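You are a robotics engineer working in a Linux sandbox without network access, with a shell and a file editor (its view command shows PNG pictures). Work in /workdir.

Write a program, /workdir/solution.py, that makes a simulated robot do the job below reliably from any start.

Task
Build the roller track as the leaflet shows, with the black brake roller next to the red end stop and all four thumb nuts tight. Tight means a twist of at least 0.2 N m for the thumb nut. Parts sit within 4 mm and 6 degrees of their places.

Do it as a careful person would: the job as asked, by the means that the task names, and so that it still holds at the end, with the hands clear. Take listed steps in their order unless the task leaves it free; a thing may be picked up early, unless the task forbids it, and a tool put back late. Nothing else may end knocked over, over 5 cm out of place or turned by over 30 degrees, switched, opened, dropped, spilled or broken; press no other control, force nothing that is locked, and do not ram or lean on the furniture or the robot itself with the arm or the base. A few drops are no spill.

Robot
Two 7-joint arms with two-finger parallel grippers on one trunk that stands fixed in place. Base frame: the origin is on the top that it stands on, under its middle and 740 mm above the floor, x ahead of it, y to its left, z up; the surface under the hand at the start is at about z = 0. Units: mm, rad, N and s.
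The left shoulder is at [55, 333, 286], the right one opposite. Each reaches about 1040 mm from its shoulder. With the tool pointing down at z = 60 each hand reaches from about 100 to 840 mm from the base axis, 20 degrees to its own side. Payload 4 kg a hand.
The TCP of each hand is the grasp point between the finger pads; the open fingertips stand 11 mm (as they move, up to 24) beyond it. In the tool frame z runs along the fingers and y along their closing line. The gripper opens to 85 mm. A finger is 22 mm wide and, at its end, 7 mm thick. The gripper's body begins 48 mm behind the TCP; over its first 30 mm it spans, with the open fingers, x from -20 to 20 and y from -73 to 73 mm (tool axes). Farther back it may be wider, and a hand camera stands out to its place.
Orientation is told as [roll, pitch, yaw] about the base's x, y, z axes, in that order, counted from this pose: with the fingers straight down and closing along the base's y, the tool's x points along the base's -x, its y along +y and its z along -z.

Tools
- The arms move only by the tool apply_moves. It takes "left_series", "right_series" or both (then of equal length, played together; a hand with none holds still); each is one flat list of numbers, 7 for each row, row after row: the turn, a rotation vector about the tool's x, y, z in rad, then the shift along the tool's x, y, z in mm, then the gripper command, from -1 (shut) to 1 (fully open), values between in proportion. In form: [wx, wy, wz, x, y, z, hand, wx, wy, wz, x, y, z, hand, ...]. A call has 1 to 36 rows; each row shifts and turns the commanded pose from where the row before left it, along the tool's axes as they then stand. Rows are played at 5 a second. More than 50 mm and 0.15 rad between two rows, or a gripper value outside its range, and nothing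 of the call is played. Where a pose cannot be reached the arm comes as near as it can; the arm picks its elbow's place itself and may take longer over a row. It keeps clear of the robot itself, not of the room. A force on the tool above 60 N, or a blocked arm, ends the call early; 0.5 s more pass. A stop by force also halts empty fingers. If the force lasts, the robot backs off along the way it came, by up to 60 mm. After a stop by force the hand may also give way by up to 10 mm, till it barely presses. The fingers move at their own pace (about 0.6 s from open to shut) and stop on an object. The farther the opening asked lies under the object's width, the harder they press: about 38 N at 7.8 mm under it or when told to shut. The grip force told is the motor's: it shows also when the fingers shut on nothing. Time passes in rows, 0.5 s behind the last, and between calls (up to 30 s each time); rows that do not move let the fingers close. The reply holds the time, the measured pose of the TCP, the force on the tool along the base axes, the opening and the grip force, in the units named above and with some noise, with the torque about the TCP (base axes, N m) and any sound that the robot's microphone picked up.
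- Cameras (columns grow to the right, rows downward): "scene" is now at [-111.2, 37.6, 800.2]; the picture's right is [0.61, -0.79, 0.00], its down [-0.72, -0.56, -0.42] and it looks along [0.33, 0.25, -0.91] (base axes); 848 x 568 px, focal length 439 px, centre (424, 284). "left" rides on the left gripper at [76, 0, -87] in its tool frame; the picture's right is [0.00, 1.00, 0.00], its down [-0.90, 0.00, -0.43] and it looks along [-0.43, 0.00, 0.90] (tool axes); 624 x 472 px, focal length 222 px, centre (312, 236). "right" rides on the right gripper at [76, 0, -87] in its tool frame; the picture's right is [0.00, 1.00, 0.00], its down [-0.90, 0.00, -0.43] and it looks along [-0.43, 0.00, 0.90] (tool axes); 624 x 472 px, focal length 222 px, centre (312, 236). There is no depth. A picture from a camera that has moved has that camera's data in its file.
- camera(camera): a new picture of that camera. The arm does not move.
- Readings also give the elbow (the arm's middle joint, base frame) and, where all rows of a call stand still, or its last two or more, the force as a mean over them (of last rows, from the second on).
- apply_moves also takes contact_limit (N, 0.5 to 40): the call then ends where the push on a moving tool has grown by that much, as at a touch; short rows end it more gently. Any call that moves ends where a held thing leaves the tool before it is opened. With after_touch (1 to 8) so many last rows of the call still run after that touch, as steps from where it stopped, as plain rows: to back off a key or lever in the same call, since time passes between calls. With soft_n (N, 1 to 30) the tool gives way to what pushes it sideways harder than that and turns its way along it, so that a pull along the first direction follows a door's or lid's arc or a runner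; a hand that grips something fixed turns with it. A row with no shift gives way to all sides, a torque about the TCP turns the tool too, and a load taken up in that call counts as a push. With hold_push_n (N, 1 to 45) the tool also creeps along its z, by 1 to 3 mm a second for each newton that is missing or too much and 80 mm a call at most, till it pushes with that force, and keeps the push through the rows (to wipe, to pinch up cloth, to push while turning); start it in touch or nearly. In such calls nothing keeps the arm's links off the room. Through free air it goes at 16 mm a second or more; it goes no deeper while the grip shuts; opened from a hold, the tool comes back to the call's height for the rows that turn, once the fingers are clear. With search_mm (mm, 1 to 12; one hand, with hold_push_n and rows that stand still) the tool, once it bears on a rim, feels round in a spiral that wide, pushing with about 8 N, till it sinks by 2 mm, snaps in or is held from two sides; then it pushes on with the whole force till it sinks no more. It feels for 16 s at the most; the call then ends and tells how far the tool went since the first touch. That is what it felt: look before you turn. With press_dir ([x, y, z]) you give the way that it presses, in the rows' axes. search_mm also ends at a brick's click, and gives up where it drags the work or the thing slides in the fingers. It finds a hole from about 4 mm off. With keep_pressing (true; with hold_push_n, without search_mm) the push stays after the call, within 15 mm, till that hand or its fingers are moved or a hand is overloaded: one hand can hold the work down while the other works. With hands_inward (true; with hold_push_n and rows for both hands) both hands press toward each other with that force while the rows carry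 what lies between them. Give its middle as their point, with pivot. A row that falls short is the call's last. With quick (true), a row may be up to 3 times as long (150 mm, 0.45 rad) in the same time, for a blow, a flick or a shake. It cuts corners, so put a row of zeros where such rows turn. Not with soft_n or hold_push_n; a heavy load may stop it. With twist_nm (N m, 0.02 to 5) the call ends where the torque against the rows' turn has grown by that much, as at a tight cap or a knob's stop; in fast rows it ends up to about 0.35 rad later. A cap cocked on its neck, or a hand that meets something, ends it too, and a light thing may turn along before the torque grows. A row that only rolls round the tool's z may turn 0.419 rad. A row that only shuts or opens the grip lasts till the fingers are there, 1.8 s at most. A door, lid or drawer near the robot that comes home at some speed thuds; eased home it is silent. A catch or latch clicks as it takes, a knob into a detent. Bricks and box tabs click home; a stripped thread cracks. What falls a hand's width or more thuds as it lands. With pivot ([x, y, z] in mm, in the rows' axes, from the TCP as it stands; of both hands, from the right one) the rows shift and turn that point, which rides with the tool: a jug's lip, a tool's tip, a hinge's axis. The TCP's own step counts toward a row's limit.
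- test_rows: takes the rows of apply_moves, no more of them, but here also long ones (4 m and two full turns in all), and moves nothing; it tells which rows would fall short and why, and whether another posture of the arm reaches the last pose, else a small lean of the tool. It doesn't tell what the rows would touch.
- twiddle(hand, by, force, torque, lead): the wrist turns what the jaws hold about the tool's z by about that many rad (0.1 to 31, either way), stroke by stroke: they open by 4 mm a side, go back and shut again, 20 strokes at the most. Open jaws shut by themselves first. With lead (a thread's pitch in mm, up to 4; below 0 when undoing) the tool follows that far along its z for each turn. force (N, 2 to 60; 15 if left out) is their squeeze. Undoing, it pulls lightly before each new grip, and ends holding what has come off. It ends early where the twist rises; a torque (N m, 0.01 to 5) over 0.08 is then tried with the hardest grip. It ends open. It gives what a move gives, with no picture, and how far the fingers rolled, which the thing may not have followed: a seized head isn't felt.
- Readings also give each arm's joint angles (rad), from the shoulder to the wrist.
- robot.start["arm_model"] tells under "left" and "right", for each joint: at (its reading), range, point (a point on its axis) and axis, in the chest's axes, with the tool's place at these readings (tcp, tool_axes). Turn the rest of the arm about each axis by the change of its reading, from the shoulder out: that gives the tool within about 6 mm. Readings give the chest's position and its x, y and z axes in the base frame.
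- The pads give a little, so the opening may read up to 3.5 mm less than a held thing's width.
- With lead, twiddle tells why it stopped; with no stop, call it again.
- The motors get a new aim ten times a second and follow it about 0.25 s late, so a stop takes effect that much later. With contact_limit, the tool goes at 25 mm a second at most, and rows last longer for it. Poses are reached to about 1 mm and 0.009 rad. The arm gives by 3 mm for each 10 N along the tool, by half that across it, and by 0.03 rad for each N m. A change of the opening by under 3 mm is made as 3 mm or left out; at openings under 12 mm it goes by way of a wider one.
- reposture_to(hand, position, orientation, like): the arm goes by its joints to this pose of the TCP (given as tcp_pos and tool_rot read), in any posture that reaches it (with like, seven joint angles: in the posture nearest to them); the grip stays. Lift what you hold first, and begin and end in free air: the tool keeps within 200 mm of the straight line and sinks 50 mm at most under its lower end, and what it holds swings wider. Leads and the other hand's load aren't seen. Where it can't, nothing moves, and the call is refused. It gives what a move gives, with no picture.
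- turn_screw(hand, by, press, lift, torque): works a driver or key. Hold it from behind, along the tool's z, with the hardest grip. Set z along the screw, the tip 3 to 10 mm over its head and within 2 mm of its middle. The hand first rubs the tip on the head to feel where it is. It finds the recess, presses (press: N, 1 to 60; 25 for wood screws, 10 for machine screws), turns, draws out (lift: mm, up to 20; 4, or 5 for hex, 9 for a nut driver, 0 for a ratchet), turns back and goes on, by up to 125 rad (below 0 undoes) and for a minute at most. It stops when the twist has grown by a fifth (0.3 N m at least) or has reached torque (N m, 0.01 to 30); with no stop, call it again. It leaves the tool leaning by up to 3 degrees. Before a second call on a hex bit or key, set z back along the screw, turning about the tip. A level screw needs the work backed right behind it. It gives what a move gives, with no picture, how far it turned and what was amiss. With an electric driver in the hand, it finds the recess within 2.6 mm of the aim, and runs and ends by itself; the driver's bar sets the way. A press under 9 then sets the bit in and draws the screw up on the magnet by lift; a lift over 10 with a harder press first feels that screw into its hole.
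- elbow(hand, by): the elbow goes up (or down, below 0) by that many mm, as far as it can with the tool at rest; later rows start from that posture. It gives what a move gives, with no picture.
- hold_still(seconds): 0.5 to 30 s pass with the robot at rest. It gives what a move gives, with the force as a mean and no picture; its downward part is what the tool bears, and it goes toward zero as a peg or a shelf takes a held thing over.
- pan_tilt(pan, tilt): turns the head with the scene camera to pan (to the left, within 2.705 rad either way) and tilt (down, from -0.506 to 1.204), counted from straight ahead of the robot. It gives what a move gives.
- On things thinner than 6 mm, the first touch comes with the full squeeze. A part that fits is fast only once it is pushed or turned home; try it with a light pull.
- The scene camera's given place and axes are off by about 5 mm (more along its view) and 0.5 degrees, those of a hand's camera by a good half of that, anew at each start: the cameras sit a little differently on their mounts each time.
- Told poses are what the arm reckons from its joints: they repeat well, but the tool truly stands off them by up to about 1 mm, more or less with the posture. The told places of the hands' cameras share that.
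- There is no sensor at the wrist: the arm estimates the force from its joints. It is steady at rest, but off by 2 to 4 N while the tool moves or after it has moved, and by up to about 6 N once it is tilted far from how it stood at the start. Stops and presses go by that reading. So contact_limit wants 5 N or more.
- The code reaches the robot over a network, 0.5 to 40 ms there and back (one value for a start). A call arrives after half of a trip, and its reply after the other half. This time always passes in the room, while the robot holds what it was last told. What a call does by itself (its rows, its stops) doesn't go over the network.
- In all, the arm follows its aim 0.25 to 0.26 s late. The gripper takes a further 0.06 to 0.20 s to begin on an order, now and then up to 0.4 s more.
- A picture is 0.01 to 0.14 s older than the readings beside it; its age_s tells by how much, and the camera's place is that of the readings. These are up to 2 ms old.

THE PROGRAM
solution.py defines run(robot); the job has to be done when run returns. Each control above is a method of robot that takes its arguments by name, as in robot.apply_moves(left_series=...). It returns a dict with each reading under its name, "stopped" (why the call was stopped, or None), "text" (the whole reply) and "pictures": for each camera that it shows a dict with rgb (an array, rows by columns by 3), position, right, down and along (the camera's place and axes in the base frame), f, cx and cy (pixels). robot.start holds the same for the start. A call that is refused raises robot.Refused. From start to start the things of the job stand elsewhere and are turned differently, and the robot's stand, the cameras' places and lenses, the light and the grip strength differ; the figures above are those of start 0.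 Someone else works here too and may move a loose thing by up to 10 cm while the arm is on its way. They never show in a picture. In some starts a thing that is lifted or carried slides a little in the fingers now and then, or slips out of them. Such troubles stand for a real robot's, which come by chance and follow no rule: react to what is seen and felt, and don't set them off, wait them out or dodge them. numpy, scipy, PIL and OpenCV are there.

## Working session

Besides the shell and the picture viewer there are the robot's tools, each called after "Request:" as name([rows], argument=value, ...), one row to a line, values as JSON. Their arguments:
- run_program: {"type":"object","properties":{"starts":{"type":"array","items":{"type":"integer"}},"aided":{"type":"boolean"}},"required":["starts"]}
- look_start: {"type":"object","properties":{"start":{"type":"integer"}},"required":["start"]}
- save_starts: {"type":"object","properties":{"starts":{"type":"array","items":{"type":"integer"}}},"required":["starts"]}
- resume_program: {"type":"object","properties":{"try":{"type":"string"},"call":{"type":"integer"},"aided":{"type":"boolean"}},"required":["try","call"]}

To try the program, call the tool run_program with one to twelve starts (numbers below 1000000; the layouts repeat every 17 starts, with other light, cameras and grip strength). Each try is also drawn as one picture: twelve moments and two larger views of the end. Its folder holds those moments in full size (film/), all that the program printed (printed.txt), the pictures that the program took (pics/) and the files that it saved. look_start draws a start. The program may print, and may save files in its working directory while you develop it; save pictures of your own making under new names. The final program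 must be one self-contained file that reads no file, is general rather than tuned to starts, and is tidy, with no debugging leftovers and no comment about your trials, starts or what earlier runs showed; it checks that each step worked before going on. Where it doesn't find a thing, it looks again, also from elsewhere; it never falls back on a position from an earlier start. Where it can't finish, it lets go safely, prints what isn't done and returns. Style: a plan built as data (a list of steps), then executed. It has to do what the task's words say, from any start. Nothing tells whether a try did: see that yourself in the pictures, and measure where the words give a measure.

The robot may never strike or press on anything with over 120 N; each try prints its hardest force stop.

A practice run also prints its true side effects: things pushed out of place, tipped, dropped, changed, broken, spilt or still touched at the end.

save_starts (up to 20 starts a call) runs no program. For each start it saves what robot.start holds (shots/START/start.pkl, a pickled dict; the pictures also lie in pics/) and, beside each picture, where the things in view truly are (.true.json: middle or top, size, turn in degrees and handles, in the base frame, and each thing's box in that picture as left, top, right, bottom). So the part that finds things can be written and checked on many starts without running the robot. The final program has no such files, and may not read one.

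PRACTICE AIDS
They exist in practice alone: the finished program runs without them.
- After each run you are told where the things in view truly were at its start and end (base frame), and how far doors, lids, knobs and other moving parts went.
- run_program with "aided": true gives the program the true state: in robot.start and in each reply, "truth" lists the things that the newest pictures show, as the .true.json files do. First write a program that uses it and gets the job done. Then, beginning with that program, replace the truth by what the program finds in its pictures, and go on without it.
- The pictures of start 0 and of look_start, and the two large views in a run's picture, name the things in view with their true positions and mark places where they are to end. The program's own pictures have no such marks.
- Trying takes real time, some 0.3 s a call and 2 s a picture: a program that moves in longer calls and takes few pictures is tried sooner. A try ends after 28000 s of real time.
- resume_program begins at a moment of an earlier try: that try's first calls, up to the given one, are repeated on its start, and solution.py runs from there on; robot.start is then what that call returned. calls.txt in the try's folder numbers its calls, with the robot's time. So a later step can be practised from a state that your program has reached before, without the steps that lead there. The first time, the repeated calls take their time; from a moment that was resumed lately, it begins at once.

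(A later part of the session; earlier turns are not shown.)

```bash
cd /workdir && cat src/50_arm.py
```

```text
# ---------------------------------------------------------------- arms

def between(a, b, step=40.0, angle=0.13):
    """Poses along the straight way from a to b, without a."""
    spin = turn_vector(a[:3, :3].T @ b[:3, :3])
    shift = b[:3, 3] - a[:3, 3]
    count = int(max(1, np.ceil(np.linalg.norm(shift) / step), np.ceil(np.linalg.norm(spin) / angle)))
    return [pose(a[:3, 3] + shift * k / count, a[:3, :3] @ turn(spin * k / count)) for k in range(1, count + 1)]


def row_count(a, b):
    """How many rows lead from one polar place to another; see Arm.polar."""
    radius, bearing, z, spin, roll, pitch = np.moveaxis(b - a, -1, 0)
    shift = np.sqrt(radius ** 2 + (bearing * np.maximum(a[..., 0], b[..., 0])) ** 2 + z ** 2)
    return np.maximum(shift / 45, np.sqrt((bearing + spin) ** 2 + roll ** 2 + pitch ** 2) / 0.135)


def polar_line(a, b, density=1.0):
    return np.linspace(a, b, int(np.ceil(row_count(a, b) * density + 1e-6)) + 1)[1:]


class Arm:
    """One arm: its commanded pose, its readings and its camera."""

    def __init__(self, robot, name, readings):
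        self.robot, self.name, self.readings = robot, name, readings
        self.side = 1 if name == "left" else -1
        axis = np.array([*robot.start["arm_model"][name]["point"][0][:2], 0.0])
        self.shoulder = axis + robot.start["chest position"]
        self.aim, self.opening, self.mount = self.tool, 85.0, MOUNT
        self.first_view = View(robot.start["pictures"][name], self.reading("tcp_pos"), self.width)
        self.load = None      # (part, its pose in the tool's axes)
        self.parked = False

    def reading(self, key):
        return self.readings[f"{self.name}_{key}"]

    @property
    def tool(self):
        rotation = Rotation.from_euler("xyz", self.reading("tool_rot")).as_matrix()
        return pose(self.reading("tcp_pos"), rotation @ TOOL_DOWN)

    @property
    def width(self):
        return self.reading("width")

    @property
    def spheres(self):
        if self.load is None:
            return hand_spheres(self.opening)
        return loaded_spheres(*self.load)

    def holds(self, part):
        return abs(self.width - part.held_width) < 3.5 and self.reading("finger_force") > 8

    def series(self, poses, start, openings=None):
        rows = []
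        for goal, opening in zip(poses, openings or [self.opening] * len(poses)):
            step = inverse(start) @ goal
            rows += [*turn_vector(step[:3, :3]), *step[:3, 3], np.clip(opening / 42.5 - 1, -1, 1)]
            start = goal
        return {f"{self.name}_series": [float(value) for value in rows]}

    def play(self, poses, openings=None, **options):
        """Pass through the poses, one a row. Returns why the arm stopped early, if it did."""
        for first in range(0, len(poses), 36):
            rows = slice(first, first + 36)
            series = self.series(poses[rows], self.aim, openings and openings[rows])
            self.readings.update(self.robot.apply_moves(**series, **options))
            self.aim, last = self.tool, poses[rows][-1]
            if self.readings["stopped"]:
                return self.readings["stopped"]
            if "out of reach" in self.readings["text"]:
                if np.linalg.norm((self.aim - last)[:3, 3]) > 6 or angle_between(self.aim, last) > 0.05:
                    return "out of reach"
            elif "hold_push_n" not in options:
                self.aim = last
        return None

    def follow(self, poses):
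        """Move through free air."""
        stopped = self.play(poses)
        if stopped:
            raise Trouble(stopped)

    def line(self, goal, step=30.0):
        self.follow(between(self.aim, goal, step))

    def lower(self, goal):
        """Move gently, until the hand meets something."""
        return self.play(between(self.aim, goal, 5.0), contact_limit=12)

    def reach_down(self, z):
        """Lower the open fingers to a height; they may brush against something on the way."""
        for _ in range(2):
            self.lower(raised(self.aim, z - self.tool[2, 3]))
            if self.tool[2, 3] < z + 3:
                return
        raise Trouble("the fingers came down on something")

    def grip(self, opening):
        self.opening = opening
        self.play([self.aim])

    def settle(self, goal, near, angle):
        """Come to a pose in free air as exactly as needed; the joints only answer to steps of some size."""
        for _ in range(4):
            if apart(self.tool, goal) < near and angle_between(self.tool, goal) < 2.5 * angle \
                    and abs(wrap(tool_yaw(self.tool) - tool_yaw(goal))) < angle:
                break
            target = self.aim @ inverse(self.tool) @ goal
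            self.follow(between(self.aim, target @ nudge([0, 0, -3, 0.015, 0.015, 0.025])) + [target] * 2)

    def look(self):
        picture = self.robot.camera(camera=self.name)["pictures"][self.name]
        return View(picture, self.reading("tcp_pos"), self.width, self.mount)

    def sees(self, tools, points):
        """For each tool pose, the share of the points that the hand's camera would show."""
        view = self.first_view
        local = ride(np.linalg.inv(tools @ self.mount), points)
        return view.sample(view.free, view.project(local, np.eye(4))).mean(1)

    # Around its shoulder the hand is placed by radius, bearing, height, yaw from the bearing, and two tilts.
    def polar(self, tools):
        x, y = (tools[:, :2, 3] - self.shoulder[:2]).T
        bearing, yaw = np.arctan2(y, x), tool_yaw(tools)
        tilt = turn_vector(Rotation.from_rotvec(np.outer(-yaw, UP)).as_matrix() @ tools[:, :3, :3] @ TOOL_DOWN)
        return np.column_stack([np.hypot(x, y), bearing, tools[:, 2, 3], (yaw - bearing) % (2 * np.pi), tilt[:, :2]])

    def polar_now(self):
        place = self.polar(self.aim[None])[0]
        by_wrist = np.pi - self.side * self.reading("joint angles")[6]
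        place[3] = by_wrist + wrap(place[3] - by_wrist)
        return place

    def from_polar(self, places):
        radius, bearing, z, spin, roll, pitch = np.asarray(places, float).T
        rotation = Rotation.from_rotvec(np.outer(bearing + spin, UP)) \
            * Rotation.from_rotvec(np.column_stack([roll, pitch, 0 * z]))
        tools = np.tile(np.eye(4), (len(z), 1, 1))
        tools[:, :3, :3] = rotation.as_matrix() @ TOOL_DOWN
        tools[:, :2, 3] = self.shoulder[:2] + np.column_stack([np.cos(bearing), np.sin(bearing)]) * radius[:, None]
        tools[:, 2, 3] = z
        return tools

    def leeway(self, tools):
        """How far each pose lies within the arm's range: one or more is comfortable, below zero is out."""
        wrist = tools[:, :3, 3] - WRIST * tools[:, :3, 2] - self.shoulder
        reach, bearing = np.linalg.norm(wrist, axis=1), np.arctan2(wrist[:, 1], wrist[:, 0])
        spin = (tool_yaw(tools) - bearing) % (2 * np.pi)
        upright = np.arctan2(np.hypot(*wrist[:, :2].T), wrist[:, 2]) - np.arccos(np.minimum(
            (UPPER_ARM ** 2 + reach ** 2 - FOREARM ** 2) / (2 * UPPER_ARM * reach), 1))
        return np.min([np.maximum(upright / 0.2, 0.1), (reach - 256) / 60, (724 - reach) / 60, (np.hypot(*wrist[:, :2].T) - 160) / 60,
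                       (np.pi - 0.2 - np.abs(spin - np.pi)) / 0.6, (2.7 - np.abs(bearing)) / 0.3], 0)

    def can_pass(self, poses):
        """Ask the robot whether the hand can go through these poses, by way of free air."""
        places = np.vstack([self.polar_now(), self.polar(np.array(poses))])
        way = np.vstack([polar_line(a, b, 0.3) for a, b in zip(places, places[1:])])[:36]
        try:
            return "fall short" not in self.robot.test_rows(**self.series(self.from_polar(way), self.aim))["text"]
        except self.robot.Refused:
            return True


# ---------------------------------------------------------------- ways and grips

def loaded_spheres(part, hold):
    return np.vstack([hand_spheres(part.held_width), np.column_stack([apply(hold, part.spheres[:, :3]), part.spheres[:, 3]])])


def effort(arm, room, tools, spheres):
    """Cost of each pose: zero where it is easy, infinite where it is out of reach or touches something tall."""
    leeway, gap = arm.leeway(tools), room.clearance(tools, spheres)
    cost = ramp(leeway, 1, 0) ** 2 + 2 * ramp(gap, 40, 0) ** 2
    return np.where((leeway > 0) & (gap > 4), cost, np.inf)


def route(arm, room, start, goal):
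    """Poses along a short, low way between two polar places that keeps clear of everything tall."""
    ends, spheres = np.array([start, goal]), arm.spheres
    gaps, leeway = room.clearance(arm.from_polar(ends), spheres), arm.leeway(arm.from_polar(ends)).min()

    def allowed(places):
        tools = arm.from_polar(places)
        needed = np.minimum((gaps + 6 * row_count(places[:, None], ends)).min(1), 30) - 2
        return (room.clearance(tools, spheres) > needed) & (arm.leeway(tools) > min(leeway, 0) - 0.05)

    random = np.random.default_rng(0)
    for count in (0, 80, 400):
        vias = start + random.random((count, 6)) * (goal - start)
        vias += random.normal(size=(count, 6)) * [80, 0.25, 0, 0.6, 0, 0]
        vias[::3, 0] = random.uniform(165, 300, len(vias[::3]))
        vias[:, 2] += random.exponential(count / 4, count) * (random.random(count) < 0.5)
        vias = vias[(np.abs(vias[:, 3] - np.pi) < np.pi) & (vias[:, 2] < 430)]
        nodes = np.vstack([ends, vias[allowed(vias)]]) if count else ends
        costs = row_count(nodes[:, None], nodes) + 1.5 + (nodes[:, None, 2] + nodes[:, 2] - ends[:, 2].sum()).clip(0) / 60
        clear = set()
        for _ in range(4 * count + 1):
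            lengths, after = dijkstra(costs, indices=1, return_predecessors=True)
            if np.isinf(lengths[0]):
                break
            legs = [(0, after[0])]
            while legs[-1][1] != 1:
                legs.append((legs[-1][1], after[legs[-1][1]]))
            for i, j in set(legs) - clear:
                if allowed(polar_line(nodes[i], nodes[j], 2)).all():
                    clear.add((i, j))
                else:
                    costs[i, j] = costs[j, i] = np.inf
            if clear.issuperset(legs):
                return list(arm.from_polar(np.vstack([polar_line(nodes[i], nodes[j]) for i, j in legs])))
    raise Trouble("no clear way for the arm")
```

```bash
cd /workdir && sed -n 1,320p src/60_job.py
```

```text
# ---------------------------------------------------------------- the plan

@dataclass(frozen=True, eq=False)
class Step:
    action: str          # a method of Job
    text: str
    part: Part = None
    seat: tuple = None   # x, y, z and yaw of the part in the frame's axes


ACROSS = np.pi / 2
NUT_LOOSE, NUT_TIGHT = 62.0, 56.0    # heights of a nut's middle
PLAN = [
    Step("survey", "find the frame"),
    Step("calibrate", "measure the frame"),
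    *[Step("fit", f"fit track roller {k + 1}", ROLLER, (SLOTS[k], 0, 30, ACROSS)) for k in range(4)],
    Step("fit", "fit the brake roller", BRAKE, (SLOTS[4], 0, 30, ACROSS)),
    Step("fit", "fit the end stop", STOP, (SLOTS[5], 0, 40, ACROSS)),
    *[Step("fit", f"fit guide rail {k + 1}", RAIL, (0, y, 56, 0)) for k, y in enumerate((STUD_Y, -STUD_Y))],
    *[Step(action, f"{action} thumb nut {k + 1}", NUT, (*stud, NUT_LOOSE, 0))
      for k, stud in enumerate(STUDS) for action in ("fit", "tighten")],
    Step("inspect", "check the track"),
]
ATTEMPTS = 6
CLEAR = 86.0         # fingertips and loads travel at this height or above
LEANS = (0.0, -0.2, 0.2, -0.4, 0.4)
TWIST = 0.3          # N m that a nut has to resist
THREAD = 2 * np.pi * (NUT_LOOSE - NUT_TIGHT)    # rad from its first turn to its seat


@dataclass
class Move:
    """One way to take a part from where it lies to a goal."""
    cost: float
    arm: Arm
    lying: np.ndarray
    goal: np.ndarray
    grip: np.ndarray      # the tool in the part's axes
    relay: bool = False   # the goal is a spot on the table, on the way to the seat


def above(tool, width):
    """The pose over a grip from which the hand looks and travels."""
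    return raised(tool, max(35.0, CLEAR + finger_tip(width) - tool[2, 3]))


def lifted(part, placed):
    """The part at the height at which it is carried."""
    return raised(placed, max(25.0, CLEAR + part.half[2] - placed[2, 3]))


def levelled(placed):
    return flat_pose(*placed[:3, 3], heading(placed))


def misplacement(part, placed, seat):
    """How far the part's ends are from those of its seat: along, across and in height."""
    length = 0 if part is NUT else part.half[0]
    ends = apply(inverse(seat) @ placed, [[-length, 0, 0], [length, 0, 0]])
    return np.abs(ends[ends[:, 0].argsort()] - [[-length, 0, 0], [length, 0, 0]]).max(0)


class Job:
    """What is known of the table, and the actions that the plan names."""

    def __init__(self, robot):
        self.robot = robot
        readings = dict(robot.start)
        self.arms = [Arm(robot, name, readings) for name in HANDS]
        self.arm = None
        self.room = Room([arm.shoulder for arm in self.arms])
        self.views = deque(maxlen=7)
        self.frame = None
        self.fitted = {}    # step: pose of its part
        self.turned = {}    # step: rad that its nut has been turned

    # ------------------------------------------------------------ getting about

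    def travel(self, arm, goal):
        """Rise to the travelling height and go to a pose."""
        if arm.load is None:
            rise = CLEAR + finger_tip(arm.opening) - arm.aim[2, 3]
        else:
            part, hold = arm.load
            rise = CLEAR - apply(arm.aim @ hold, np.vstack(part.body))[:, 2].min()
        start = arm.polar_now()
        poses = between(arm.aim, raised(arm.aim, rise), 25) + [raised(arm.aim, rise)] if rise > 8 else []
        start[2] += rise * bool(poses)
        arm.parked = False
        arm.follow(poses + route(arm, self.room, start, arm.polar(goal[None])[0]) + [goal])

    def park(self, arm):
        """Put a hand aside, high up on its own side."""
        if arm.parked:
            return
        now = arm.polar_now()
        spots = [(430, bearing, 310) for bearing in (1.0, 1.4, 1.9)] + [(190, bearing, 340) for bearing in (-0.2, 0, 0.2)]
        places = np.array([[radius, arm.side * bearing, z, np.clip(now[3] + change, 1.2, 5.1), 0, 0]
                           for radius, bearing, z in spots for change in (-1, 0, 1)])
        tools = arm.from_polar(places)
        cost = row_count(now, places) + 30 * ramp(self.room.clearance(tools, arm.spheres), 80, 0)
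        cost += 100 * (places[:, 0] < 300) + 30 * ramp(np.linalg.norm((tools - self.frame)[:, :2, 3], axis=1), 600, 300)
        for index, place in enumerate(places):
            arc = np.linspace([place[0], now[1], *place[2:]], place, 12)
            cost[index] += 1000 * (self.room.to_wall(arm.from_polar(arc)[:, :3, 3]).min() < 95)
        self.travel(arm, tools[cost.argmin()])
        arm.parked = True

    def use(self, arm):
        for other in self.arms:
            if other is not arm:
                self.park(other)
        self.arm = arm

    def distance_cost(self, arm, tools):
        return row_count(arm.polar_now(), arm.polar(tools)) / 50 + 0.5 * (arm is not self.arm)

    def viewpoint(self, arm, points, height, spins):
        """The best pose to see the points from, with its cost."""
        centre = points.mean(0)
        spots = flat_pose(*centre[:2], height)[None] + np.zeros((81, 1, 1))
        spots[:, :3, 3] += grid(*[np.linspace(-280, 280, 9)] * 2, [0])
        spots[:, :3, :3] = TOOL_DOWN
        places = np.array([[*place[:3], spin, 0, lean] for place in arm.polar(spots)
                           for spin in spins for lean in (-0.35, 0, 0.25)])
        tools = arm.from_polar(places)
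        cost = effort(arm, self.room, tools, hand_spheres(85)) + 4 * (1 - arm.sees(tools, points))
        cost += np.linalg.norm(apply_each(tools, arm.mount[:3, 3]) - centre, axis=1) / 150
        return cost.min(), tools[cost.argmin()]

    # ------------------------------------------------------------ looking

    def keep(self, view):
        self.room.note(view)
        self.views.appendleft(view)
        return view

    def look_from_head(self):
        return self.keep(View(self.robot.camera(camera="scene")["pictures"]["scene"]))

    def look_at(self, centre, size=130, height=215):
        """Show a patch of the table to the hand that sees it best."""
        points = centre * [1, 1, 0] + grid(*[np.linspace(-size, size, 5)] * 2, [20])
        points = points[self.room.distance(points) > 0]
        options = []
        for arm in self.arms if len(points) else []:
            cost, tool = self.viewpoint(arm, points, height, np.linspace(0.8, 5.5, 6))
            options.append((cost + self.distance_cost(arm, tool[None])[0], arm, tool))
        cost, arm, tool = min(options, key=lambda option: option[0], default=(np.inf, None, None))
        if np.isinf(cost):
            return None
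        self.use(arm)
        arm.opening = 85
        self.travel(arm, tool)
        return self.keep(arm.look())

    def pictures(self):
        """The latest pictures of the table, then new ones from all around."""
        yield from list(self.views)
        yield self.look_from_head()
        back = flat_pose(*self.frame[:3, 3], heading(self.room.wall))
        for x, y in ((0, -380), (0, 380), (0, 0), (-200, -300), (-200, 300), (-200, 0), (200, -380),
                     (200, 380), (0, -620), (0, 620), (170, 0)):
            view = self.look_at(apply(back, [x, y, 0]))
            if view is not None:
                yield view

    def built(self, without=None):
        """(solids, pose) of the parts on the frame."""
        return [(step.part.body, placed) for step, placed in self.fitted.items() if step.part is not without]

    def on_frame(self, placed):
        return (np.abs(apply(inverse(self.frame), placed[:3, 3])[:2]) < [BAR_END + 15, BAR_Y + 25]).all()

    def find(self, part, view):
        """Where loose parts of a kind lie in a picture, as (quality, pose)."""
        if part not in view.found:
            view.found[part] = []
            for score, guess in self.search(part, view):
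                quality, placed = self.measure(part, view, guess) if score > 0.4 else (0, None)
                if quality > 0.36 and not any(overlap(part, placed, other) for _, other in view.found[part]):
                    view.found[part].append((quality * (0.5 + score / 2), placed))
        fitted = [placed for step, placed in self.fitted.items() if step.part is part]
        return [(quality, placed) for quality, placed in view.found[part]
                if not any(overlap(part, placed, other) for other in view.outdated + fitted)]

    def search(self, part, view):
        """Likely places of a part on the mat, within reach of the frame."""
        eye = view.camera[:3, 3]
        window = TABLE if view.tool is None else Window(*eye[:2], *[np.clip(2 * eye[2], 380, 600)] * 2)
        allowed = TABLE.values(cv2.blur(self.room.bare, (41, 41)), window.points) > 0.15
        allowed &= (self.room.distance(window.points) > 0) & window.inside(self.frame, 750, 420)
        places = search_nuts(view) if part is NUT else search_part(view, part, window, allowed)
        return [(score, place) for score, place in places
                if window.values(allowed, place[:3, 3]) and np.linalg.norm(place[:2, 3] - eye[:2]) < 2 * eye[2]]

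    def measure(self, part, view, guess):
        """Fit a part to a likely place, at each height at which it may lie there."""
        results = []
        for level in part.levels:
            start = flat_pose(*view.on_level(view.project(guess[:3, 3]), level), heading(guess))
            raised_up = level != part.levels[0]
            if raised_up and (view.tool is None or not self.on_frame(start)):
                continue
            depth = 5 if raised_up or part in (ROLLER, BRAKE) else 0.5
            tilt = 0.08 if raised_up and part is not NUT else 0.001
            placed, share = fit_part(view, part, start, [10, 6, depth, 0.001, tilt, 0.06], (10, 6, 3, 2))
            results.append((share * ramp(filling(view, part, placed), 0.55, 0.8), placed))
        return max(results, key=lambda result: result[0])

    def frame_in(self, view, hidden):
        """The frame's pose as this picture shows it."""
        placed, share = fit(view, FRAME_MODEL, self.frame, [1.2, 1.2, 0.6, 0.001, 0.001, 0.003], (5, 3, 2), hidden)
        return levelled(placed) if share > 0.3 and apart(placed, self.frame) < 4 else self.frame

    def seat_in(self, view, step, hidden):
        """A step's seat as this picture shows it."""
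        if step.part is not NUT:
            return self.frame_in(view, hidden + self.built()) @ flat_pose(*step.seat)
        guess = self.frame @ flat_pose(*step.seat[:2], 0)
        stud, share = fit(view, STUD_MODEL, guess, [1.2, 1.2, 0.2, 0, 0, 0], (4, 3, 2), hidden)
        return raised(stud if share > 0.4 and apart(stud, guess) < 3.5 else guess, step.seat[2])

    def seated(self, step, view):
        """The part's pose, if the picture shows it in its seat."""
        part, hidden = step.part, self.built(without=step.part)
        seat = self.frame @ flat_pose(*step.seat) if part is NUT else self.seat_in(view, step, [])
        tilt = 0.001 if part is NUT else 0.04
        placed, share = fit_part(view, part, seat, [3, 3, 4, 0.001, tilt, 0.02], (8, 5, 3, 2), hidden * (part is RAIL))
        limits = [4, 4, 9] if part is NUT else [4.5, 3, 6]
        if share > 0.45 and filling(view, part, placed) > 0.7 and (misplacement(part, placed, seat) < limits).all():
            return placed
        return None

    # ------------------------------------------------------------ choosing a grip

    def crowding(self, part, lying, tools):
        """Cost of fingers that would come down on something beside the part."""
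        half, tip = part.opening / 2, finger_tip(part.opening)
        pads = ride(tools, grid((-10, 0, 10), (-half - 7, -half - 3, half + 3, half + 7), [tip]))
        beside = (np.abs(apply(inverse(lying), pads))[..., :2] > np.add(part.half[:2], 6)).any(-1)
        links = ride(tools, grid((-12, 0, 12), (-half - 28, -half - 14, half + 14, half + 28), [tip - 46]))
        studs = apply(self.frame, [[*stud, STUD_TOP] for stud in STUDS])
        near_stud = np.linalg.norm(links[:, :, None, :2] - studs[:, :2], axis=3).min(2) < 12
        return (beside & ~self.room.is_bare(pads)).mean(1) + (near_stud & (links[..., 2] < STUD_TOP + 5)).any(1)

    def moves(self, part, lying, goal):
        """All ways to take a part to a goal, the best first."""
        moves = []
        for arm, offset, lean in product(self.arms, part.offsets, LEANS):
            grip = part.grip(offset, lean)
            spheres = loaded_spheres(part, inverse(grip))
            picks, puts = lying @ part.turns @ grip, goal @ part.turns @ grip
            costs = []
            for tools, placed, low in ((picks, lying, hand_spheres(part.opening)), (puts, goal, hand_spheres(part.opening))):
                high = raised(tools, lifted(part, placed)[2, 3] - placed[2, 3])
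                costs.append(np.maximum(effort(arm, self.room, tools, low), effort(arm, self.room, high, spheres)))
            costs[0] += self.distance_cost(arm, picks) + self.crowding(part, lying, picks)
            carry = row_count(arm.polar(picks)[:, None], arm.polar(puts)) / 40
            total = costs[0][:, None] + costs[1] + carry + 2.5 * abs(lean) + offset / 250
            i, j = np.unravel_index(total.argmin(), total.shape)
            if np.isfinite(total[i, j]):
                moves.append(Move(total[i, j], arm, lying @ part.turns[i], goal @ part.turns[j], grip))
        return sorted(moves, key=lambda move: move.cost)

    def free_spots(self, part, near, yaws):
        """Places on the bare mat where a part can be laid down, the nearest first."""
        length, width, height = part.half
        footprint = grid(np.arange(-length - 30, length + 31, 6), np.arange(-width - 28, width + 29, 6), [0])
        centres = TABLE.points[::8, ::8].reshape(-1, 3)
        centres = centres[np.linalg.norm(centres - near * [1, 1, 0], axis=1).argsort()]
        for centre, yaw in product(centres[self.room.is_bare(centres)], yaws):
            spot = flat_pose(*centre[:2], height, yaw)
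            points = apply(spot, footprint)
            beside_frame = (np.abs(apply(inverse(self.frame), points))[:, :2] > [BAR_END + 5, BAR_Y + 20]).any(1)
            if beside_frame.all() and self.room.is_bare(points).all() and self.room.distance(points).min() > 30:
                yield spot

    def relays(self, part, lying, goal):
        """Ways to a spot on the table from which the part can go on to the goal."""
        yaws = [0.0] if part is NUT else [heading(lying), heading(goal), heading(goal) + ACROSS]
        middle = np.mean([arm.shoulder for arm in self.arms], 0) + [300, 0, 0]
        moves = []
        for spot in islice(self.free_spots(part, middle, yaws), 0, 90, 3):
            there, onward = self.moves(part, lying, spot), self.moves(part, spot, goal)
            if there and onward:
                moves.append(replace(there[0], cost=there[0].cost + onward[0].cost + 1, relay=True))
        return sorted(moves, key=lambda move: move.cost)

    def choose(self, part, places, goal):
        """The best move that the robot can make, for any of the places where such a part lies."""
        for ways in (self.moves, self.relays):
            moves = [replace(move, cost=move.cost - 3 * quality - 5 * self.on_frame(lying))
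                     for quality, lying in places for move in ways(part, lying, goal)]
            for move in sorted(moves, key=lambda move: move.cost)[:12]:
                self.use(move.arm)
                pick, put = (lifted(part, placed) @ move.grip for placed in (move.lying, move.goal))
                if move.arm.can_pass([pick, move.lying @ move.grip, pick, put, move.goal @ move.grip]):
                    return move
        return None

    # ------------------------------------------------------------ handling parts

    def approach(self, part, goal):
        """Bring a hand over a part, and measure the part from there."""
        pictures, fresh = self.pictures(), None
        for _ in range(30):
            view = fresh or next(pictures, None)
            if view is None:
                break
            places = self.find(part, view)
            if view is fresh:
                places = [place for place in places if overlap(part, place[1], move.lying)] or places
            move = self.choose(part, places, goal) if places else None
            if move is None:
                fresh = None
                continue
            arm, over = move.arm, above(move.lying @ move.grip, part.opening)
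            for older in self.views:
                older.outdated.append(move.lying)
```

```bash
cd /workdir && sed -n 320,610p src/60_job.py
```

```text
                older.outdated.append(move.lying)
            if view is fresh and apart(arm.aim, over) < 25 and angle_between(arm.aim, over) < 0.3:
                return move
            arm.opening = part.opening
            self.travel(arm, over)
            fresh = self.keep(arm.look())
        raise Trouble(f"no {part.name} found within reach")

    def pick(self, part, move):
        arm, grip = move.arm, move.lying @ move.grip
        over = raised(grip, part.half[2] - part.tip_level + 12)
        arm.line(over)
        arm.settle(over, 1.0 if part in (ROLLER, BRAKE) else 1.6, 0.015)
        arm.reach_down(grip[2, 3])
        arm.grip(0)
        if not arm.holds(part):
            raise Trouble(f"the fingers did not get the {part.name}")
        arm.load = part, self.measure_load(arm.look(), part, inverse(move.grip))

    @staticmethod
    def measure_load(view, part, hold):
        """Find how the part sits in the fingers; it may have slid or turned between the pads."""
        best = 0, hold
        for slide, drop, tilt in product((0, -9, 9), (0, -7), (0, -0.16, 0.16)):
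            guess = view.tool @ hold @ nudge([slide, 0, drop, 0, tilt, 0])
            placed, share = fit_part(view, part, guess, [6, 0.6, 3, 0.006, 0.06, 0.004], (14, 8, 4, 2, 2))
            if share > best[0] + 0.03:
                best = share, inverse(view.tool) @ placed
            if best[0] > 0.75:
                break
        if best[0] < 0.35:
            raise Trouble(f"the {part.name} is not in the fingers as it should be")
        return best[1]

    def insert(self, step, move):
        """Carry the part over its seat, measure both in one picture, and set it in."""
        arm, part = move.arm, step.part
        turned = inverse(self.frame @ flat_pose(*step.seat)) @ move.goal
        hover = lifted(part, move.goal) @ flat_pose(22 * (part is NUT), 0, 0)
        hover[:3, 3] -= self.frame[:3, 1] * 24 * np.sign(step.seat[1]) * (part is RAIL)
        lead = (STUD_TOP if part in (RAIL, NUT) else BAR_TOP) + part.half[2] + 5 - step.seat[2]
        for _ in range(3):
            self.travel(arm, hover @ inverse(arm.load[1]))
            view = arm.look()
            hold = self.measure_load(view, *arm.load)
            arm.load = part, hold
            seat = self.seat_in(view, step, [(part.body, view.tool @ hold)]) @ turned @ inverse(hold)
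            if np.isinf(effort(arm, self.room, seat[None], hand_spheres(part.opening))[0]):
                break
            arm.line(raised(seat, lead))
            arm.settle(raised(seat, lead), *((0.5, 0.002) if part is RAIL else (0.9, 0.012)))
            arm.lower(raised(arm.aim, seat[2, 3] - 2 - arm.tool[2, 3]))
            for search in ({}, {"search_mm": 4}):
                if arm.tool[2, 3] > seat[2, 3] + 2.5 and arm.holds(part):
                    arm.play([arm.aim] * 4, hold_push_n=8, press_dir=(-arm.aim[2, :3]).tolist(), **search)
            if not arm.holds(part):
                break
            if arm.tool[2, 3] < seat[2, 3] + 3.5:
                return
        raise Trouble(f"the {part.name} did not go into its seat")

    def set_down(self, arm, spot):
        """Lay the part on the table."""
        part, hold = arm.load
        self.travel(arm, lifted(part, spot) @ inverse(hold))
        with suppress(Trouble):
            hold = self.measure_load(arm.look(), part, hold)
        arm.line(raised(spot, 14) @ inverse(hold))
        arm.lower(raised(spot, -2) @ inverse(hold))

    def release(self, arm, opening):
        """Let go, rise and look at the place."""
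        arm.load = None
        arm.grip(opening)
        arm.line(above(arm.aim, opening), 20)
        return self.keep(arm.look())

    def recover(self):
        """After trouble: empty the hand with care, and see how things stand."""
        arm = self.arm
        if arm is None or arm.parked:
            return
        if arm.load is not None and arm.holds(arm.load[0]):
            part, hold = arm.load
            placed = arm.aim @ hold
            for spot in islice(self.free_spots(part, placed[:3, 3], heading(placed) + np.array([0, 0.8, -0.8])), 200):
                tools = np.array([spot, lifted(part, spot)]) @ inverse(hold)
                if effort(arm, self.room, tools, arm.spheres).max() < 1:
                    with suppress(Trouble):
                        self.set_down(arm, spot)
                    break
            if arm.holds(part):
                arm.lower(raised(arm.aim, part.half[2] - (arm.aim @ hold)[2, 3] - 2))
        self.release(arm, max(arm.width + 7, 34))

    # ------------------------------------------------------------ the plan's actions

    def survey(self, _):
        """Find the frame, the wall and the leaflets."""
        if self.views:
            pan, tilt = self.robot.start["head pan, tilt"]
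            self.robot.pan_tilt(pan=pan + 0.35 * (-1) ** len(self.views), tilt=min(tilt, 1.1))
            self.look_from_head()
        else:
            for view in [arm.first_view for arm in self.arms] + [View(self.robot.start["pictures"]["scene"])]:
                self.keep(view)
        score, frame = search_frame(self.views)
        if score < 0.4:
            raise Trouble("the frame is not in view")
        self.room.find_wall(frame)
        self.frame = flat_pose(*frame[:3, 3], heading(self.room.wall) - ACROSS)
        leaflets = search_leaflets(self.views, TABLE, self.frame, heading(self.room.wall), 5)
        self.room.leaflets = [place for score, place in leaflets
                              if score > 0.5 and 60 < apply(inverse(self.frame), place[:3, 3])[1] < 330]

    def calibrate(self, _):
        """Let each hand see the frame from several sides; that measures the frame and the hand's camera."""
        tops = apply(self.frame, np.vstack(FRAME_TOPS))
        views = {}
        for arm in reversed(self.arms):
            self.use(arm)
            arm.opening, arm.mount, views[arm] = 85, MOUNT, []
            for spin in sorted((0.9, 2.4, 3.9, 5.4), reverse=bool(arm.polar_now()[3] > np.pi)):
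                cost, tool = self.viewpoint(arm, tops, 150, (spin - 0.3, spin, spin + 0.3))
                if cost < 7:
                    self.travel(arm, tool)
                    views[arm].append(arm.look())
        frame, doubt = self.frame, 20.0
        for arm in sorted(self.arms, key=lambda arm: np.linalg.norm(arm.shoulder - frame[:3, 3])):
            error, measured, share = calibrate(views[arm], frame, doubt)
            if share < 0.35:
                raise Trouble("the frame was not seen well")
            arm.mount = MOUNT @ error
            for view in views[arm]:
                view.camera = view.tool @ arm.mount
                del view.free
            frame, doubt = levelled(measured), 0.7
        views = sum(views.values(), [])
        self.frame = frame if stop_end_votes(views, frame) > 0 else frame @ flat_pose(0, 0, 0, np.pi)
        for index, leaflet in enumerate(self.room.leaflets):
            window = Window(*leaflet[:2, 3], 300, 300, 2.5)
            score, place = search_leaflets(views, window, frame, heading(leaflet), 1)[0]
            if score > 0.6 and apart(place, leaflet) < 40:
                self.room.leaflets[index] = place
        for view in views:
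            self.room.note(view)
        self.views.appendleft(views[-1])

    def fit(self, step):
        """Take a part to its seat, by way of a spot on the table if no hand reaches both."""
        part, goal = step.part, self.frame @ flat_pose(*step.seat)
        for _ in range(4):
            move = self.approach(part, goal)
            placed = self.seated(step, self.views[0]) if overlap(part, move.lying, goal) else None
            if placed is None:
                self.pick(part, move)
                if move.relay:
                    self.set_down(move.arm, move.goal)
                else:
                    self.insert(step, move)
                view = self.release(move.arm, part.opening)
                if move.relay:
                    continue
                placed = self.seated(step, view)
            if placed is not None:
                self.fitted[step] = placed
                return
            break
        raise Trouble(f"the {part.name} is not in its seat")

    def sectors(self, stud):
        """For each hand and lean, the widest range of yaws in which it can turn a nut: (worth, arm, grip, low, high)."""
        for arm, lean in product(self.arms, (0, -0.3, 0.3, -0.42, 0.42)):
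            grip = NUT.grip(0, lean)
            room_for_elbow = self.room.to_wall(np.array([arm.shoulder, (arm.shoulder + stud) / 2])).min()
            half = np.clip((room_for_elbow - 140) / 130, 1.2, 2.4)
            yaws = np.arctan2(*(stud - arm.shoulder)[1::-1]) + np.pi + np.arange(-half, half + 0.01, 0.1)
            tools = np.array([flat_pose(*stud, yaw) @ grip for yaw in yaws])
            free = (arm.leeway(tools) > 0.05) & (self.room.clearance(tools, hand_spheres(NUT.opening)) > 12)
            for usable, run_ in groupby(zip(yaws, free), key=lambda pair: pair[1]):
                low, *_, high = [yaw for yaw, _ in run_] * 2
                if usable and high - low > 0.55:
                    yield (high - low) * (0.3 if lean else 1) * (1.5 if arm is self.arm else 1), arm, grip, low, high

    def tighten(self, step):
        """Run a nut down in strokes of the wrist, until it resists with enough twist."""
        stud = apply(self.frame, [*step.seat[:2], NUT_TIGHT + 0.5])
        sectors = list(self.sectors(stud))
        if not sectors:
            raise Trouble("no hand can turn this nut")
        _, arm, grip, low, high = max(sectors, key=lambda sector: sector[0])
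        self.use(arm)
        arm.opening = NUT.opening
        middle = (low + high) / 2
        yaw = np.clip(middle + wrap(tool_yaw(arm.aim) - middle), low, high)
        over = above(flat_pose(*stud, yaw) @ grip, NUT.opening)
        if apart(arm.aim, over) > 8 or angle_between(arm.aim, over) > 0.1:
            self.travel(arm, over)
            self.keep(arm.look())
        nut = self.seated(step, self.views[0])
        if nut is None:
            fitting = next(other for other in PLAN if other.seat == step.seat)
            self.fitted.pop(fitting, None)
            self.turned[step] = 0.0
            self.fit(fitting)
            raise Trouble("the nut had left its stud")
        stud[:2] = nut[:2, 3]
        tool = flat_pose(*stud, yaw) @ grip
        arm.line(raised(tool, 24))
        arm.settle(raised(tool, 24), 1.0, 0.015)
        arm.reach_down(tool[2, 3])
        twists = [0.0]
        while max(twists) < TWIST or sum(twist > TWIST / 2 for twist in twists) < 2:
            done = self.turned.get(step, 0.0)
            if done > THREAD + 14:
                break
            length = min(high - low, max(THREAD - done, 0.9 if max(twists) < TWIST / 2 else 0.6))
            start = yaw if yaw - low > min(length, 1.5) else middle + length / 2
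            end = max(low, start - length)
            twists.append(self.stroke(arm, stud, grip, yaw, start, end))
            self.turned[step], yaw = done + start - end, end
        view = self.release(arm, NUT.opening)
        if max(twists) < 0.75 * TWIST or self.seated(step, view) is None:
            self.turned[step] = THREAD / 2
            raise Trouble("the nut is not tight")

    @staticmethod
    def stroke(arm, stud, grip, yaw, start, end):
        """Turn back open from yaw to start, then shut to end. Returns the twist that the nut resisted with."""
        def roll(a, b):
            step = 0.4 if grip[2, 2] < -0.999 else 0.14
            return [flat_pose(*stud, angle) @ grip for angle in np.linspace(a, b, int(abs(b - a) / step) + 2)]

        back, forth = roll(yaw, start), roll(start, end)
        back[:1] = between(arm.aim, back[0])
        stopped = arm.play(back + forth, [NUT.opening] * len(back) + [0] * len(forth))
        held, torque = arm.holds(NUT), arm.reading("torque")[2]
        arm.grip(NUT.opening)
        if stopped or not held:
            raise Trouble(stopped or "the fingers did not get the nut")
        return torque - arm.reading("torque")[2]

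    def inspect(self, _):
        """See that all parts are still in their seats, and refit any that is not."""
        unseen = list(self.fitted)
        for x in (0, -90, 90):
            view = self.look_at(apply(self.frame, [x, 0, 0]), 120, 190)
            unseen = [step for step in unseen if view is None or self.seated(step, view) is None]
            if not unseen:
                return
        raise Trouble("not confirmed: " + ", ".join(step.text for step in unseen))

    def leave(self):
        for arm in sorted(self.arms, key=lambda arm: arm is not self.arm):
            with suppress(Trouble):
                self.park(arm)

    def carry_out(self, step):
        """Try a step several times. Returns whether it is done."""
        for _ in range(1 if step.action == "inspect" else ATTEMPTS):
            try:
                getattr(self, step.action)(step)
                return True
            except (Trouble, self.robot.Refused) as trouble:
                print(f"{step.text}: {trouble}")
            with suppress(Trouble, self.robot.Refused):
                self.recover()
        return False


def overlap(part, a, b):
    """Whether two poses of a part can only be the same piece."""
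    along, across = np.abs(apply(inverse(b), a[:3, 3])[:2])
    return along < 1.2 * part.half[0] and across < part.half[1] + 6


def apply_each(poses, point):
    return ride(poses, np.array([point]))[:, 0]


def run(robot):
    job = Job(robot)
    left_to_do = list(PLAN)
    while left_to_do and job.carry_out(left_to_do[0]):
        left_to_do.pop(0)
    if job.frame is not None:
        job.leave()
    print("Not done: " + "; ".join(step.text for step in left_to_do) if left_to_do else "The track is built.")
```

```bash
cd /workdir && cat dev.py lg.sh ed.py dv.py ev.py build.py; nproc; free -g; ls runs
```

```text
import pickle as _pk, traceback as _tb, time as _tm
np.set_printoptions(precision=1,suppress=True,linewidth=200)
def p6(T): return np.r_[T[:3,3],1000*turn_vector(T[:3,:3])].round(1)
def p4(T): return None if T is None else np.r_[T[:3,3],np.degrees(heading(T)),np.degrees(np.arcsin(T[2,0]))].round(1)
_LOG=[None]
def log(*a):
    if _LOG[0] is None: _LOG[0]=open('log.txt','w')
    _print(*a,file=_LOG[0],flush=True)
import builtins as _bi
_print=_bi.print
def print(*a): _print(*a);log('PRINT',*a)
class Rec:
    def __init__(s,robot):
        s._r=robot;s.start=robot.start;s.Refused=robot.Refused;s.n=0;s.last=dict(robot.start);s.truth=robot.start.get('truth');s.job=None;s.t=0
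    def __getattr__(s,name):
        def f(**k):
            try: r=getattr(s._r,name)(**k)
            except s.Refused as e:
                log('   REFUSED',name,e);raise
            s.n+=1;s.t=r.get('time_s',s.t)
            if r.get('truth'): s.truth=r['truth']
            if name=='camera':
                d=dict(r['pictures'][k['camera']]);d['st']={a:b for a,b in s.last.items() if a not in('pictures','truth')};d['truth']=r.get('truth');d['cam']=k['camera']
                for a in s.job.arms:
                    if a.name==k['camera']: d['mount']=a.mount;d['load']=a.load and (a.load[0].name,a.load[1])
                d['frame']=s.job.frame
                d.pop('rgb');_pk.dump(d,open(f'c{s.n:04d}.pkl','wb'));log(f'   [{s.n} pic {k["camera"]}]')
            elif name!='test_rows':
                s.last={a:b for a,b in r.items() if a not in('pictures','truth')}
                extra=[l for l in r['text'].split('\n') if not l.startswith(('time_s','left_','right_','chest','head','left joints','right joints'))]
                h='left' if 'left_series' in k else 'right' if 'right_series' in k else k.get('hand','left')
                o={a:b for a,b in k.items() if not a.endswith('series')}
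                log(f'   [{s.n} {name[:5]} {h[0]} {len(k.get(h+"_series",[]))//7} t={s.t}]',o or '',np.array(r[h+'_tcp_pos']),'w',r[h+'_width'],r[h+'_finger_force'],'F',np.array(r[h+'_contact_force']),'Tz',r[h+'_torque'][2],'q',np.array(r[h+'_joint angles'])[[0,1,2,6]],' | '.join(extra))
            elif 'fall short' in r['text']: log('   test',r['text'][:300].replace('\n',' | '))
            return r
        return f
def _wrap(cls,name,show):
    f=getattr(cls,name)
    def g(s,*a,**k):
        r=f(s,*a,**k)
        try: m=show(s,r,*a,**k)
        except Exception as e: m='show failed '+repr(e)
        if m: log('  ',name,m)
        return r
    setattr(cls,name,g)
def _near(J,part,T):
    c=[x for x in (J.robot.truth or []) if x['name']==part.name]
    if not c or T is None: return ''
    x=min(c,key=lambda x:np.linalg.norm(np.array(x['centre'])-T[:3,3]))
    dy=(np.degrees(heading(T))-x['yaw']-(90 if part in(ROLLER,BRAKE,STOP) else 0)+90)%180-90
    return f" err {T[:3,3]-x['centre']}"+('' if part is NUT else f' {dy:.1f}')
_wrap(Job,'find',lambda s,r,part,v:f'{part.name} '+'; '.join(f'{q:.2f} {p4(p)}{_near(s,part,p)}' for q,p in r)+' .')
_wrap(Job,'choose',lambda s,m,part,pl,g:'none' if m is None else f'{m.arm.name} {m.cost:.2f} {p4(m.lying)} lean {-np.arcsin(m.grip[0,2]):.1f} off {m.grip[0,3]:.0f} relay {m.relay}')
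_ml=Job.measure_load
def _m(s,v,part,hold):
    r=_ml(v,part,hold);log('   measure_load',p6(r@TOOL4),'change',p6(inverse(hold)@r)[[0,2,4]],_near(s,part,v.tool@r));return r
Job.measure_load=_m
_wrap(Job,'seat_in',lambda s,r,v,st,h:f'{p6(inverse(s.frame@flat_pose(*st.seat))@r)}')
_wrap(Job,'seated',lambda s,r,st,v:f'{st.text} '+('NONE'+_near(s,st.part,s.frame@flat_pose(*st.seat)) if r is None else f'{p6(inverse(s.frame@flat_pose(*st.seat))@r)}'+_near(s,st.part,r)))
_wrap(Job,'calibrate',lambda s,r,st:f'{p4(s.frame)} '+' '.join(str(p6(inverse(MOUNT)@a.mount)) for a in s.arms)+' leaflets '+' '.join(str(p4(l)) for l in s.room.leaflets))
_wrap(Job,'survey',lambda s,r,st:f'{p4(s.frame)} wall {p4(s.room.wall)} leaflets '+' '.join(str(p4(l)) for l in s.room.leaflets))
TOOL4=pose([0,0,0],TOOL_DOWN)
_stroke=Job.stroke
def _s(*a):
    r=_stroke(*a);log(f'   stroke {a[-2]-a[-1]:.1f} twist {r:.2f}');return r
Job.stroke=staticmethod(_s)
_co=Job.carry_out
def _c(s,step):
    s.robot.job=s;i=PLAN.index(step)
    log(f'== {i} {step.text} call {s.robot.n} t={s.robot.t} cpu={_tm.process_time():.0f}')
    _pk.dump(dict(frame=s.frame,room=s.room.__dict__,fitted={PLAN.index(k):v for k,v in s.fitted.items()},arm=s.arm and s.arm.name,
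        arms=[dict(mount=a.mount,parked=a.parked,opening=a.opening,aim=a.aim) for a in s.arms],call=s.robot.n),open(f's{i:02d}.pkl','wb'))
    return _co(s,step)
Job.carry_out=_c
_run=run
def run(robot):
    r=Rec(robot)
    try: _run(r)
    except Exception:
        log(_tb.format_exc());_print(_tb.format_exc()[-600:])
    log('END',r.n,r.t)
#!/bin/bash
# lg.sh run start pattern before after
f=runs/$(printf %03d $1)_start$2/log.txt
grep -v "pic \|^   find.*  \.$" $f | sed "s/{'contact_limit': 12}/CL/; s/the force on the tool changed by as much as was asked.*/TOUCH/; s/; the commanded pose is now the measured one//; s/'press_dir': \[[^]]*\]//; s/  */ /g; s/apply //" | grep -m${6:-1} -B$4 -A$5 -- "$3" | cut -c1-${W:-190}
def sub(f,a,b,c=1):
    f=f if '/' in f or f.endswith('.py') else __import__('glob').glob(f'src/{f}*')[0]
    t=open(f).read();assert t.count(a)>=1,(f,a);assert c==0 or t.count(a)==1,('multi',f,a);open(f,'w').write(t.replace(a,b))
from sol import *
import pickle,json,time,glob
from mont import mont
np.set_printoptions(precision=2,suppress=True,linewidth=200)
def L(f): return pickle.load(open(f,'rb'))
def LV(f,h,mount=MOUNT):
    c=L(f);return View(c,c['st'][h+'_tcp_pos'],c['st'][h+'_width'],mount)
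def draw(v,things,box=None,s=2,grip=False,pts=()):
    im=cv2.resize(np.ascontiguousarray(v.rgb[...,::-1]).astype(np.uint8),None,fx=s,fy=s,interpolation=cv2.INTER_CUBIC)
    for solids,P in things:
        p,n=outline(v,solids,P,v.free,2.5)
        if len(p):
            for q in v.project(apply(P,p)): cv2.circle(im,tuple(np.round((q+.5)*s-.5).astype(int)),0 if s<4 else 1,(255,0,255),-1)
    for q in pts: cv2.circle(im,tuple(np.round((np.array(q)+.5)*s-.5).astype(int)),1,(0,255,255),-1)
    if grip:
        c,_=cv2.findContours(cv2.resize(v.free,None,fx=s,fy=s,interpolation=0).astype(np.uint8),cv2.RETR_LIST,cv2.CHAIN_APPROX_NONE);cv2.drawContours(im,c,-1,(0,0,255),1)
    if box: im=im[box[1]*s:box[3]*s,box[0]*s:box[2]*s]
    return im
def p6(T): return np.r_[T[:3,3],1000*turn_vector(T[:3,:3])]
import os
def pics(run):
    run=glob.glob(f'runs/{run:03d}_*')[0] if isinstance(run,int) else run
    ks=sorted(glob.glob(run+'/c[0-9]*.pkl'));ps=sorted((p for p in glob.glob(run+'/pics/*.png') if not os.path.basename(p).startswith('000_')),key=lambda p:int(os.path.basename(p).split('_')[0]))
    return {int(os.path.basename(k)[1:5]):(k,p) for k,p in zip(ks,ps)}
def RV(run,n,mounts=None):
    k,p=pics(run)[n];c=L(k);c['rgb']=cv2.imread(p)[...,::-1];h=c['cam']
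    if h=='scene': v=View(c)
    else: v=View(c,c['st'][h+'_tcp_pos'],c['st'][h+'_width'],mounts[h] if mounts else c.get('mount',MOUNT))
    v.c=c;return v
def RUN(r,s): return f'runs/{r:03d}_start{s}'
PARTS={p.name:p for p in (ROLLER,BRAKE,STOP,RAIL,NUT)}
def TP(v,part):
    return [flat_pose(*x['centre'],np.radians(x['yaw'])+(np.pi/2 if part in(ROLLER,BRAKE,STOP) else 0)) for x in (v.c['truth'] or []) if x['name']==part.name]
def save(name,ims,cols=2):
    h=max(i.shape[0] for i in ims);w=max(i.shape[1] for i in ims);rows=-(-len(ims)//cols)
    o=np.zeros((rows*h,cols*w,3),np.uint8)
    for k,i in enumerate(ims):
        if i.ndim==2: i=np.repeat((np.clip(i,0,1)*255).astype(np.uint8)[...,None],3,2)
        o[k//cols*h:k//cols*h+i.shape[0],k%cols*w:k%cols*w+i.shape[1]]=i
    cv2.imwrite('v/'+name+'.png',o)
def crop(m,box,s): return cv2.resize(m[box[1]:box[3],box[0]:box[2]],None,fx=s,fy=s,interpolation=0)
def boxat(v,p,w=80,h=110):
    c=v.project(p).astype(int);x=int(np.clip(c[0]-w,0,v.shape[1]-2*w));y=int(np.clip(c[1]-h,0,v.shape[0]-2*h));return (x,y,x+2*w,y+2*h)
from dv import *
import sys
def cases(runs):
    for run in runs:
        for n in pics(run):
            v=RV(run,n)
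            if v.tool is None or v.c['frame'] is None or np.allclose(v.c['mount'],MOUNT) or not v.c['truth']: continue
            for part in PARTS.values():
                for T in TP(v,part):
                    if apart(T,v.tool)<(60 if part is RAIL else 25):
                        held=bool(v.c['load']) and v.c['load'][0]==part.name and T[2,3]>75
                        if v.c['load'] and not held: continue
                        if np.dot(T[:3,0],-v.tool[:3,0])<0: T=T@flat_pose(0,0,0,np.pi)
                        if part is NUT: T=flat_pose(*T[:3,3],tool_yaw(v.tool))
                        yield run,n,v,part,T,'held' if held else 'lying' if T[2,3]<27 else 'seated'
if __name__=='__main__':
    R={};rng=np.random.default_rng(0)
    for run,n,v,part,T,kind in cases(sum((sorted(glob.glob(f'runs/{int(a):03d}_*')) for a in sys.argv[1:]),[])):
        g=T@nudge(rng.normal(size=6)*[1,.5,1,0,0,.003])
        if kind=='held': P,s=fit_part(v,part,g,[6,.6,3,.006,.06,.004],(14,8,4,2,2))
        else: P,s=fit_part(v,part,g,[3,3,4,.001,.04 if part is not NUT and kind=='seated' else .001,.02])
        R.setdefault((part.name,kind),[]).append(np.r_[p6(inverse(T)@P)[[0,1,2,4,5]],s,filling(v,part,P)])
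    for k,a in sorted(R.items()):
        a=np.array(a);print(k,len(a),'mean',a.mean(0)[:5].round(1),'sd',a.std(0)[:5].round(1),'max',np.abs(a).max(0)[:5].round(1),'share',a[:,5].min().round(2),a[:,5].mean().round(2),'fill',a[:,6].min().round(2))
import glob,sys
t=''.join(open(f).read() for f in sorted(glob.glob('src/*.py'))).rstrip()+'\n'
open('sol.py','w').write(t)
if len(sys.argv)>1:
    open('solution.py','w').write(t+''.join('\n\n'+open(f).read() for f in sys.argv[1:] if f!='final'))
2
               total        used        free      shared  buff/cache   available
Mem:               3           0           3           0           0           3
Swap:              0           0           0
002_start13
003_start13
004_start13
005_start13
006_start13
007_start13
008_start13
009_start13
010_start13
011_start13
011_start30
012_start0
012_start13
012_start5
013_start0
013_start1
013_start12
013_start14
013_start15
013_start2
013_start3
013_start4
013_start5
013_start7
013_start8
013_start9
```

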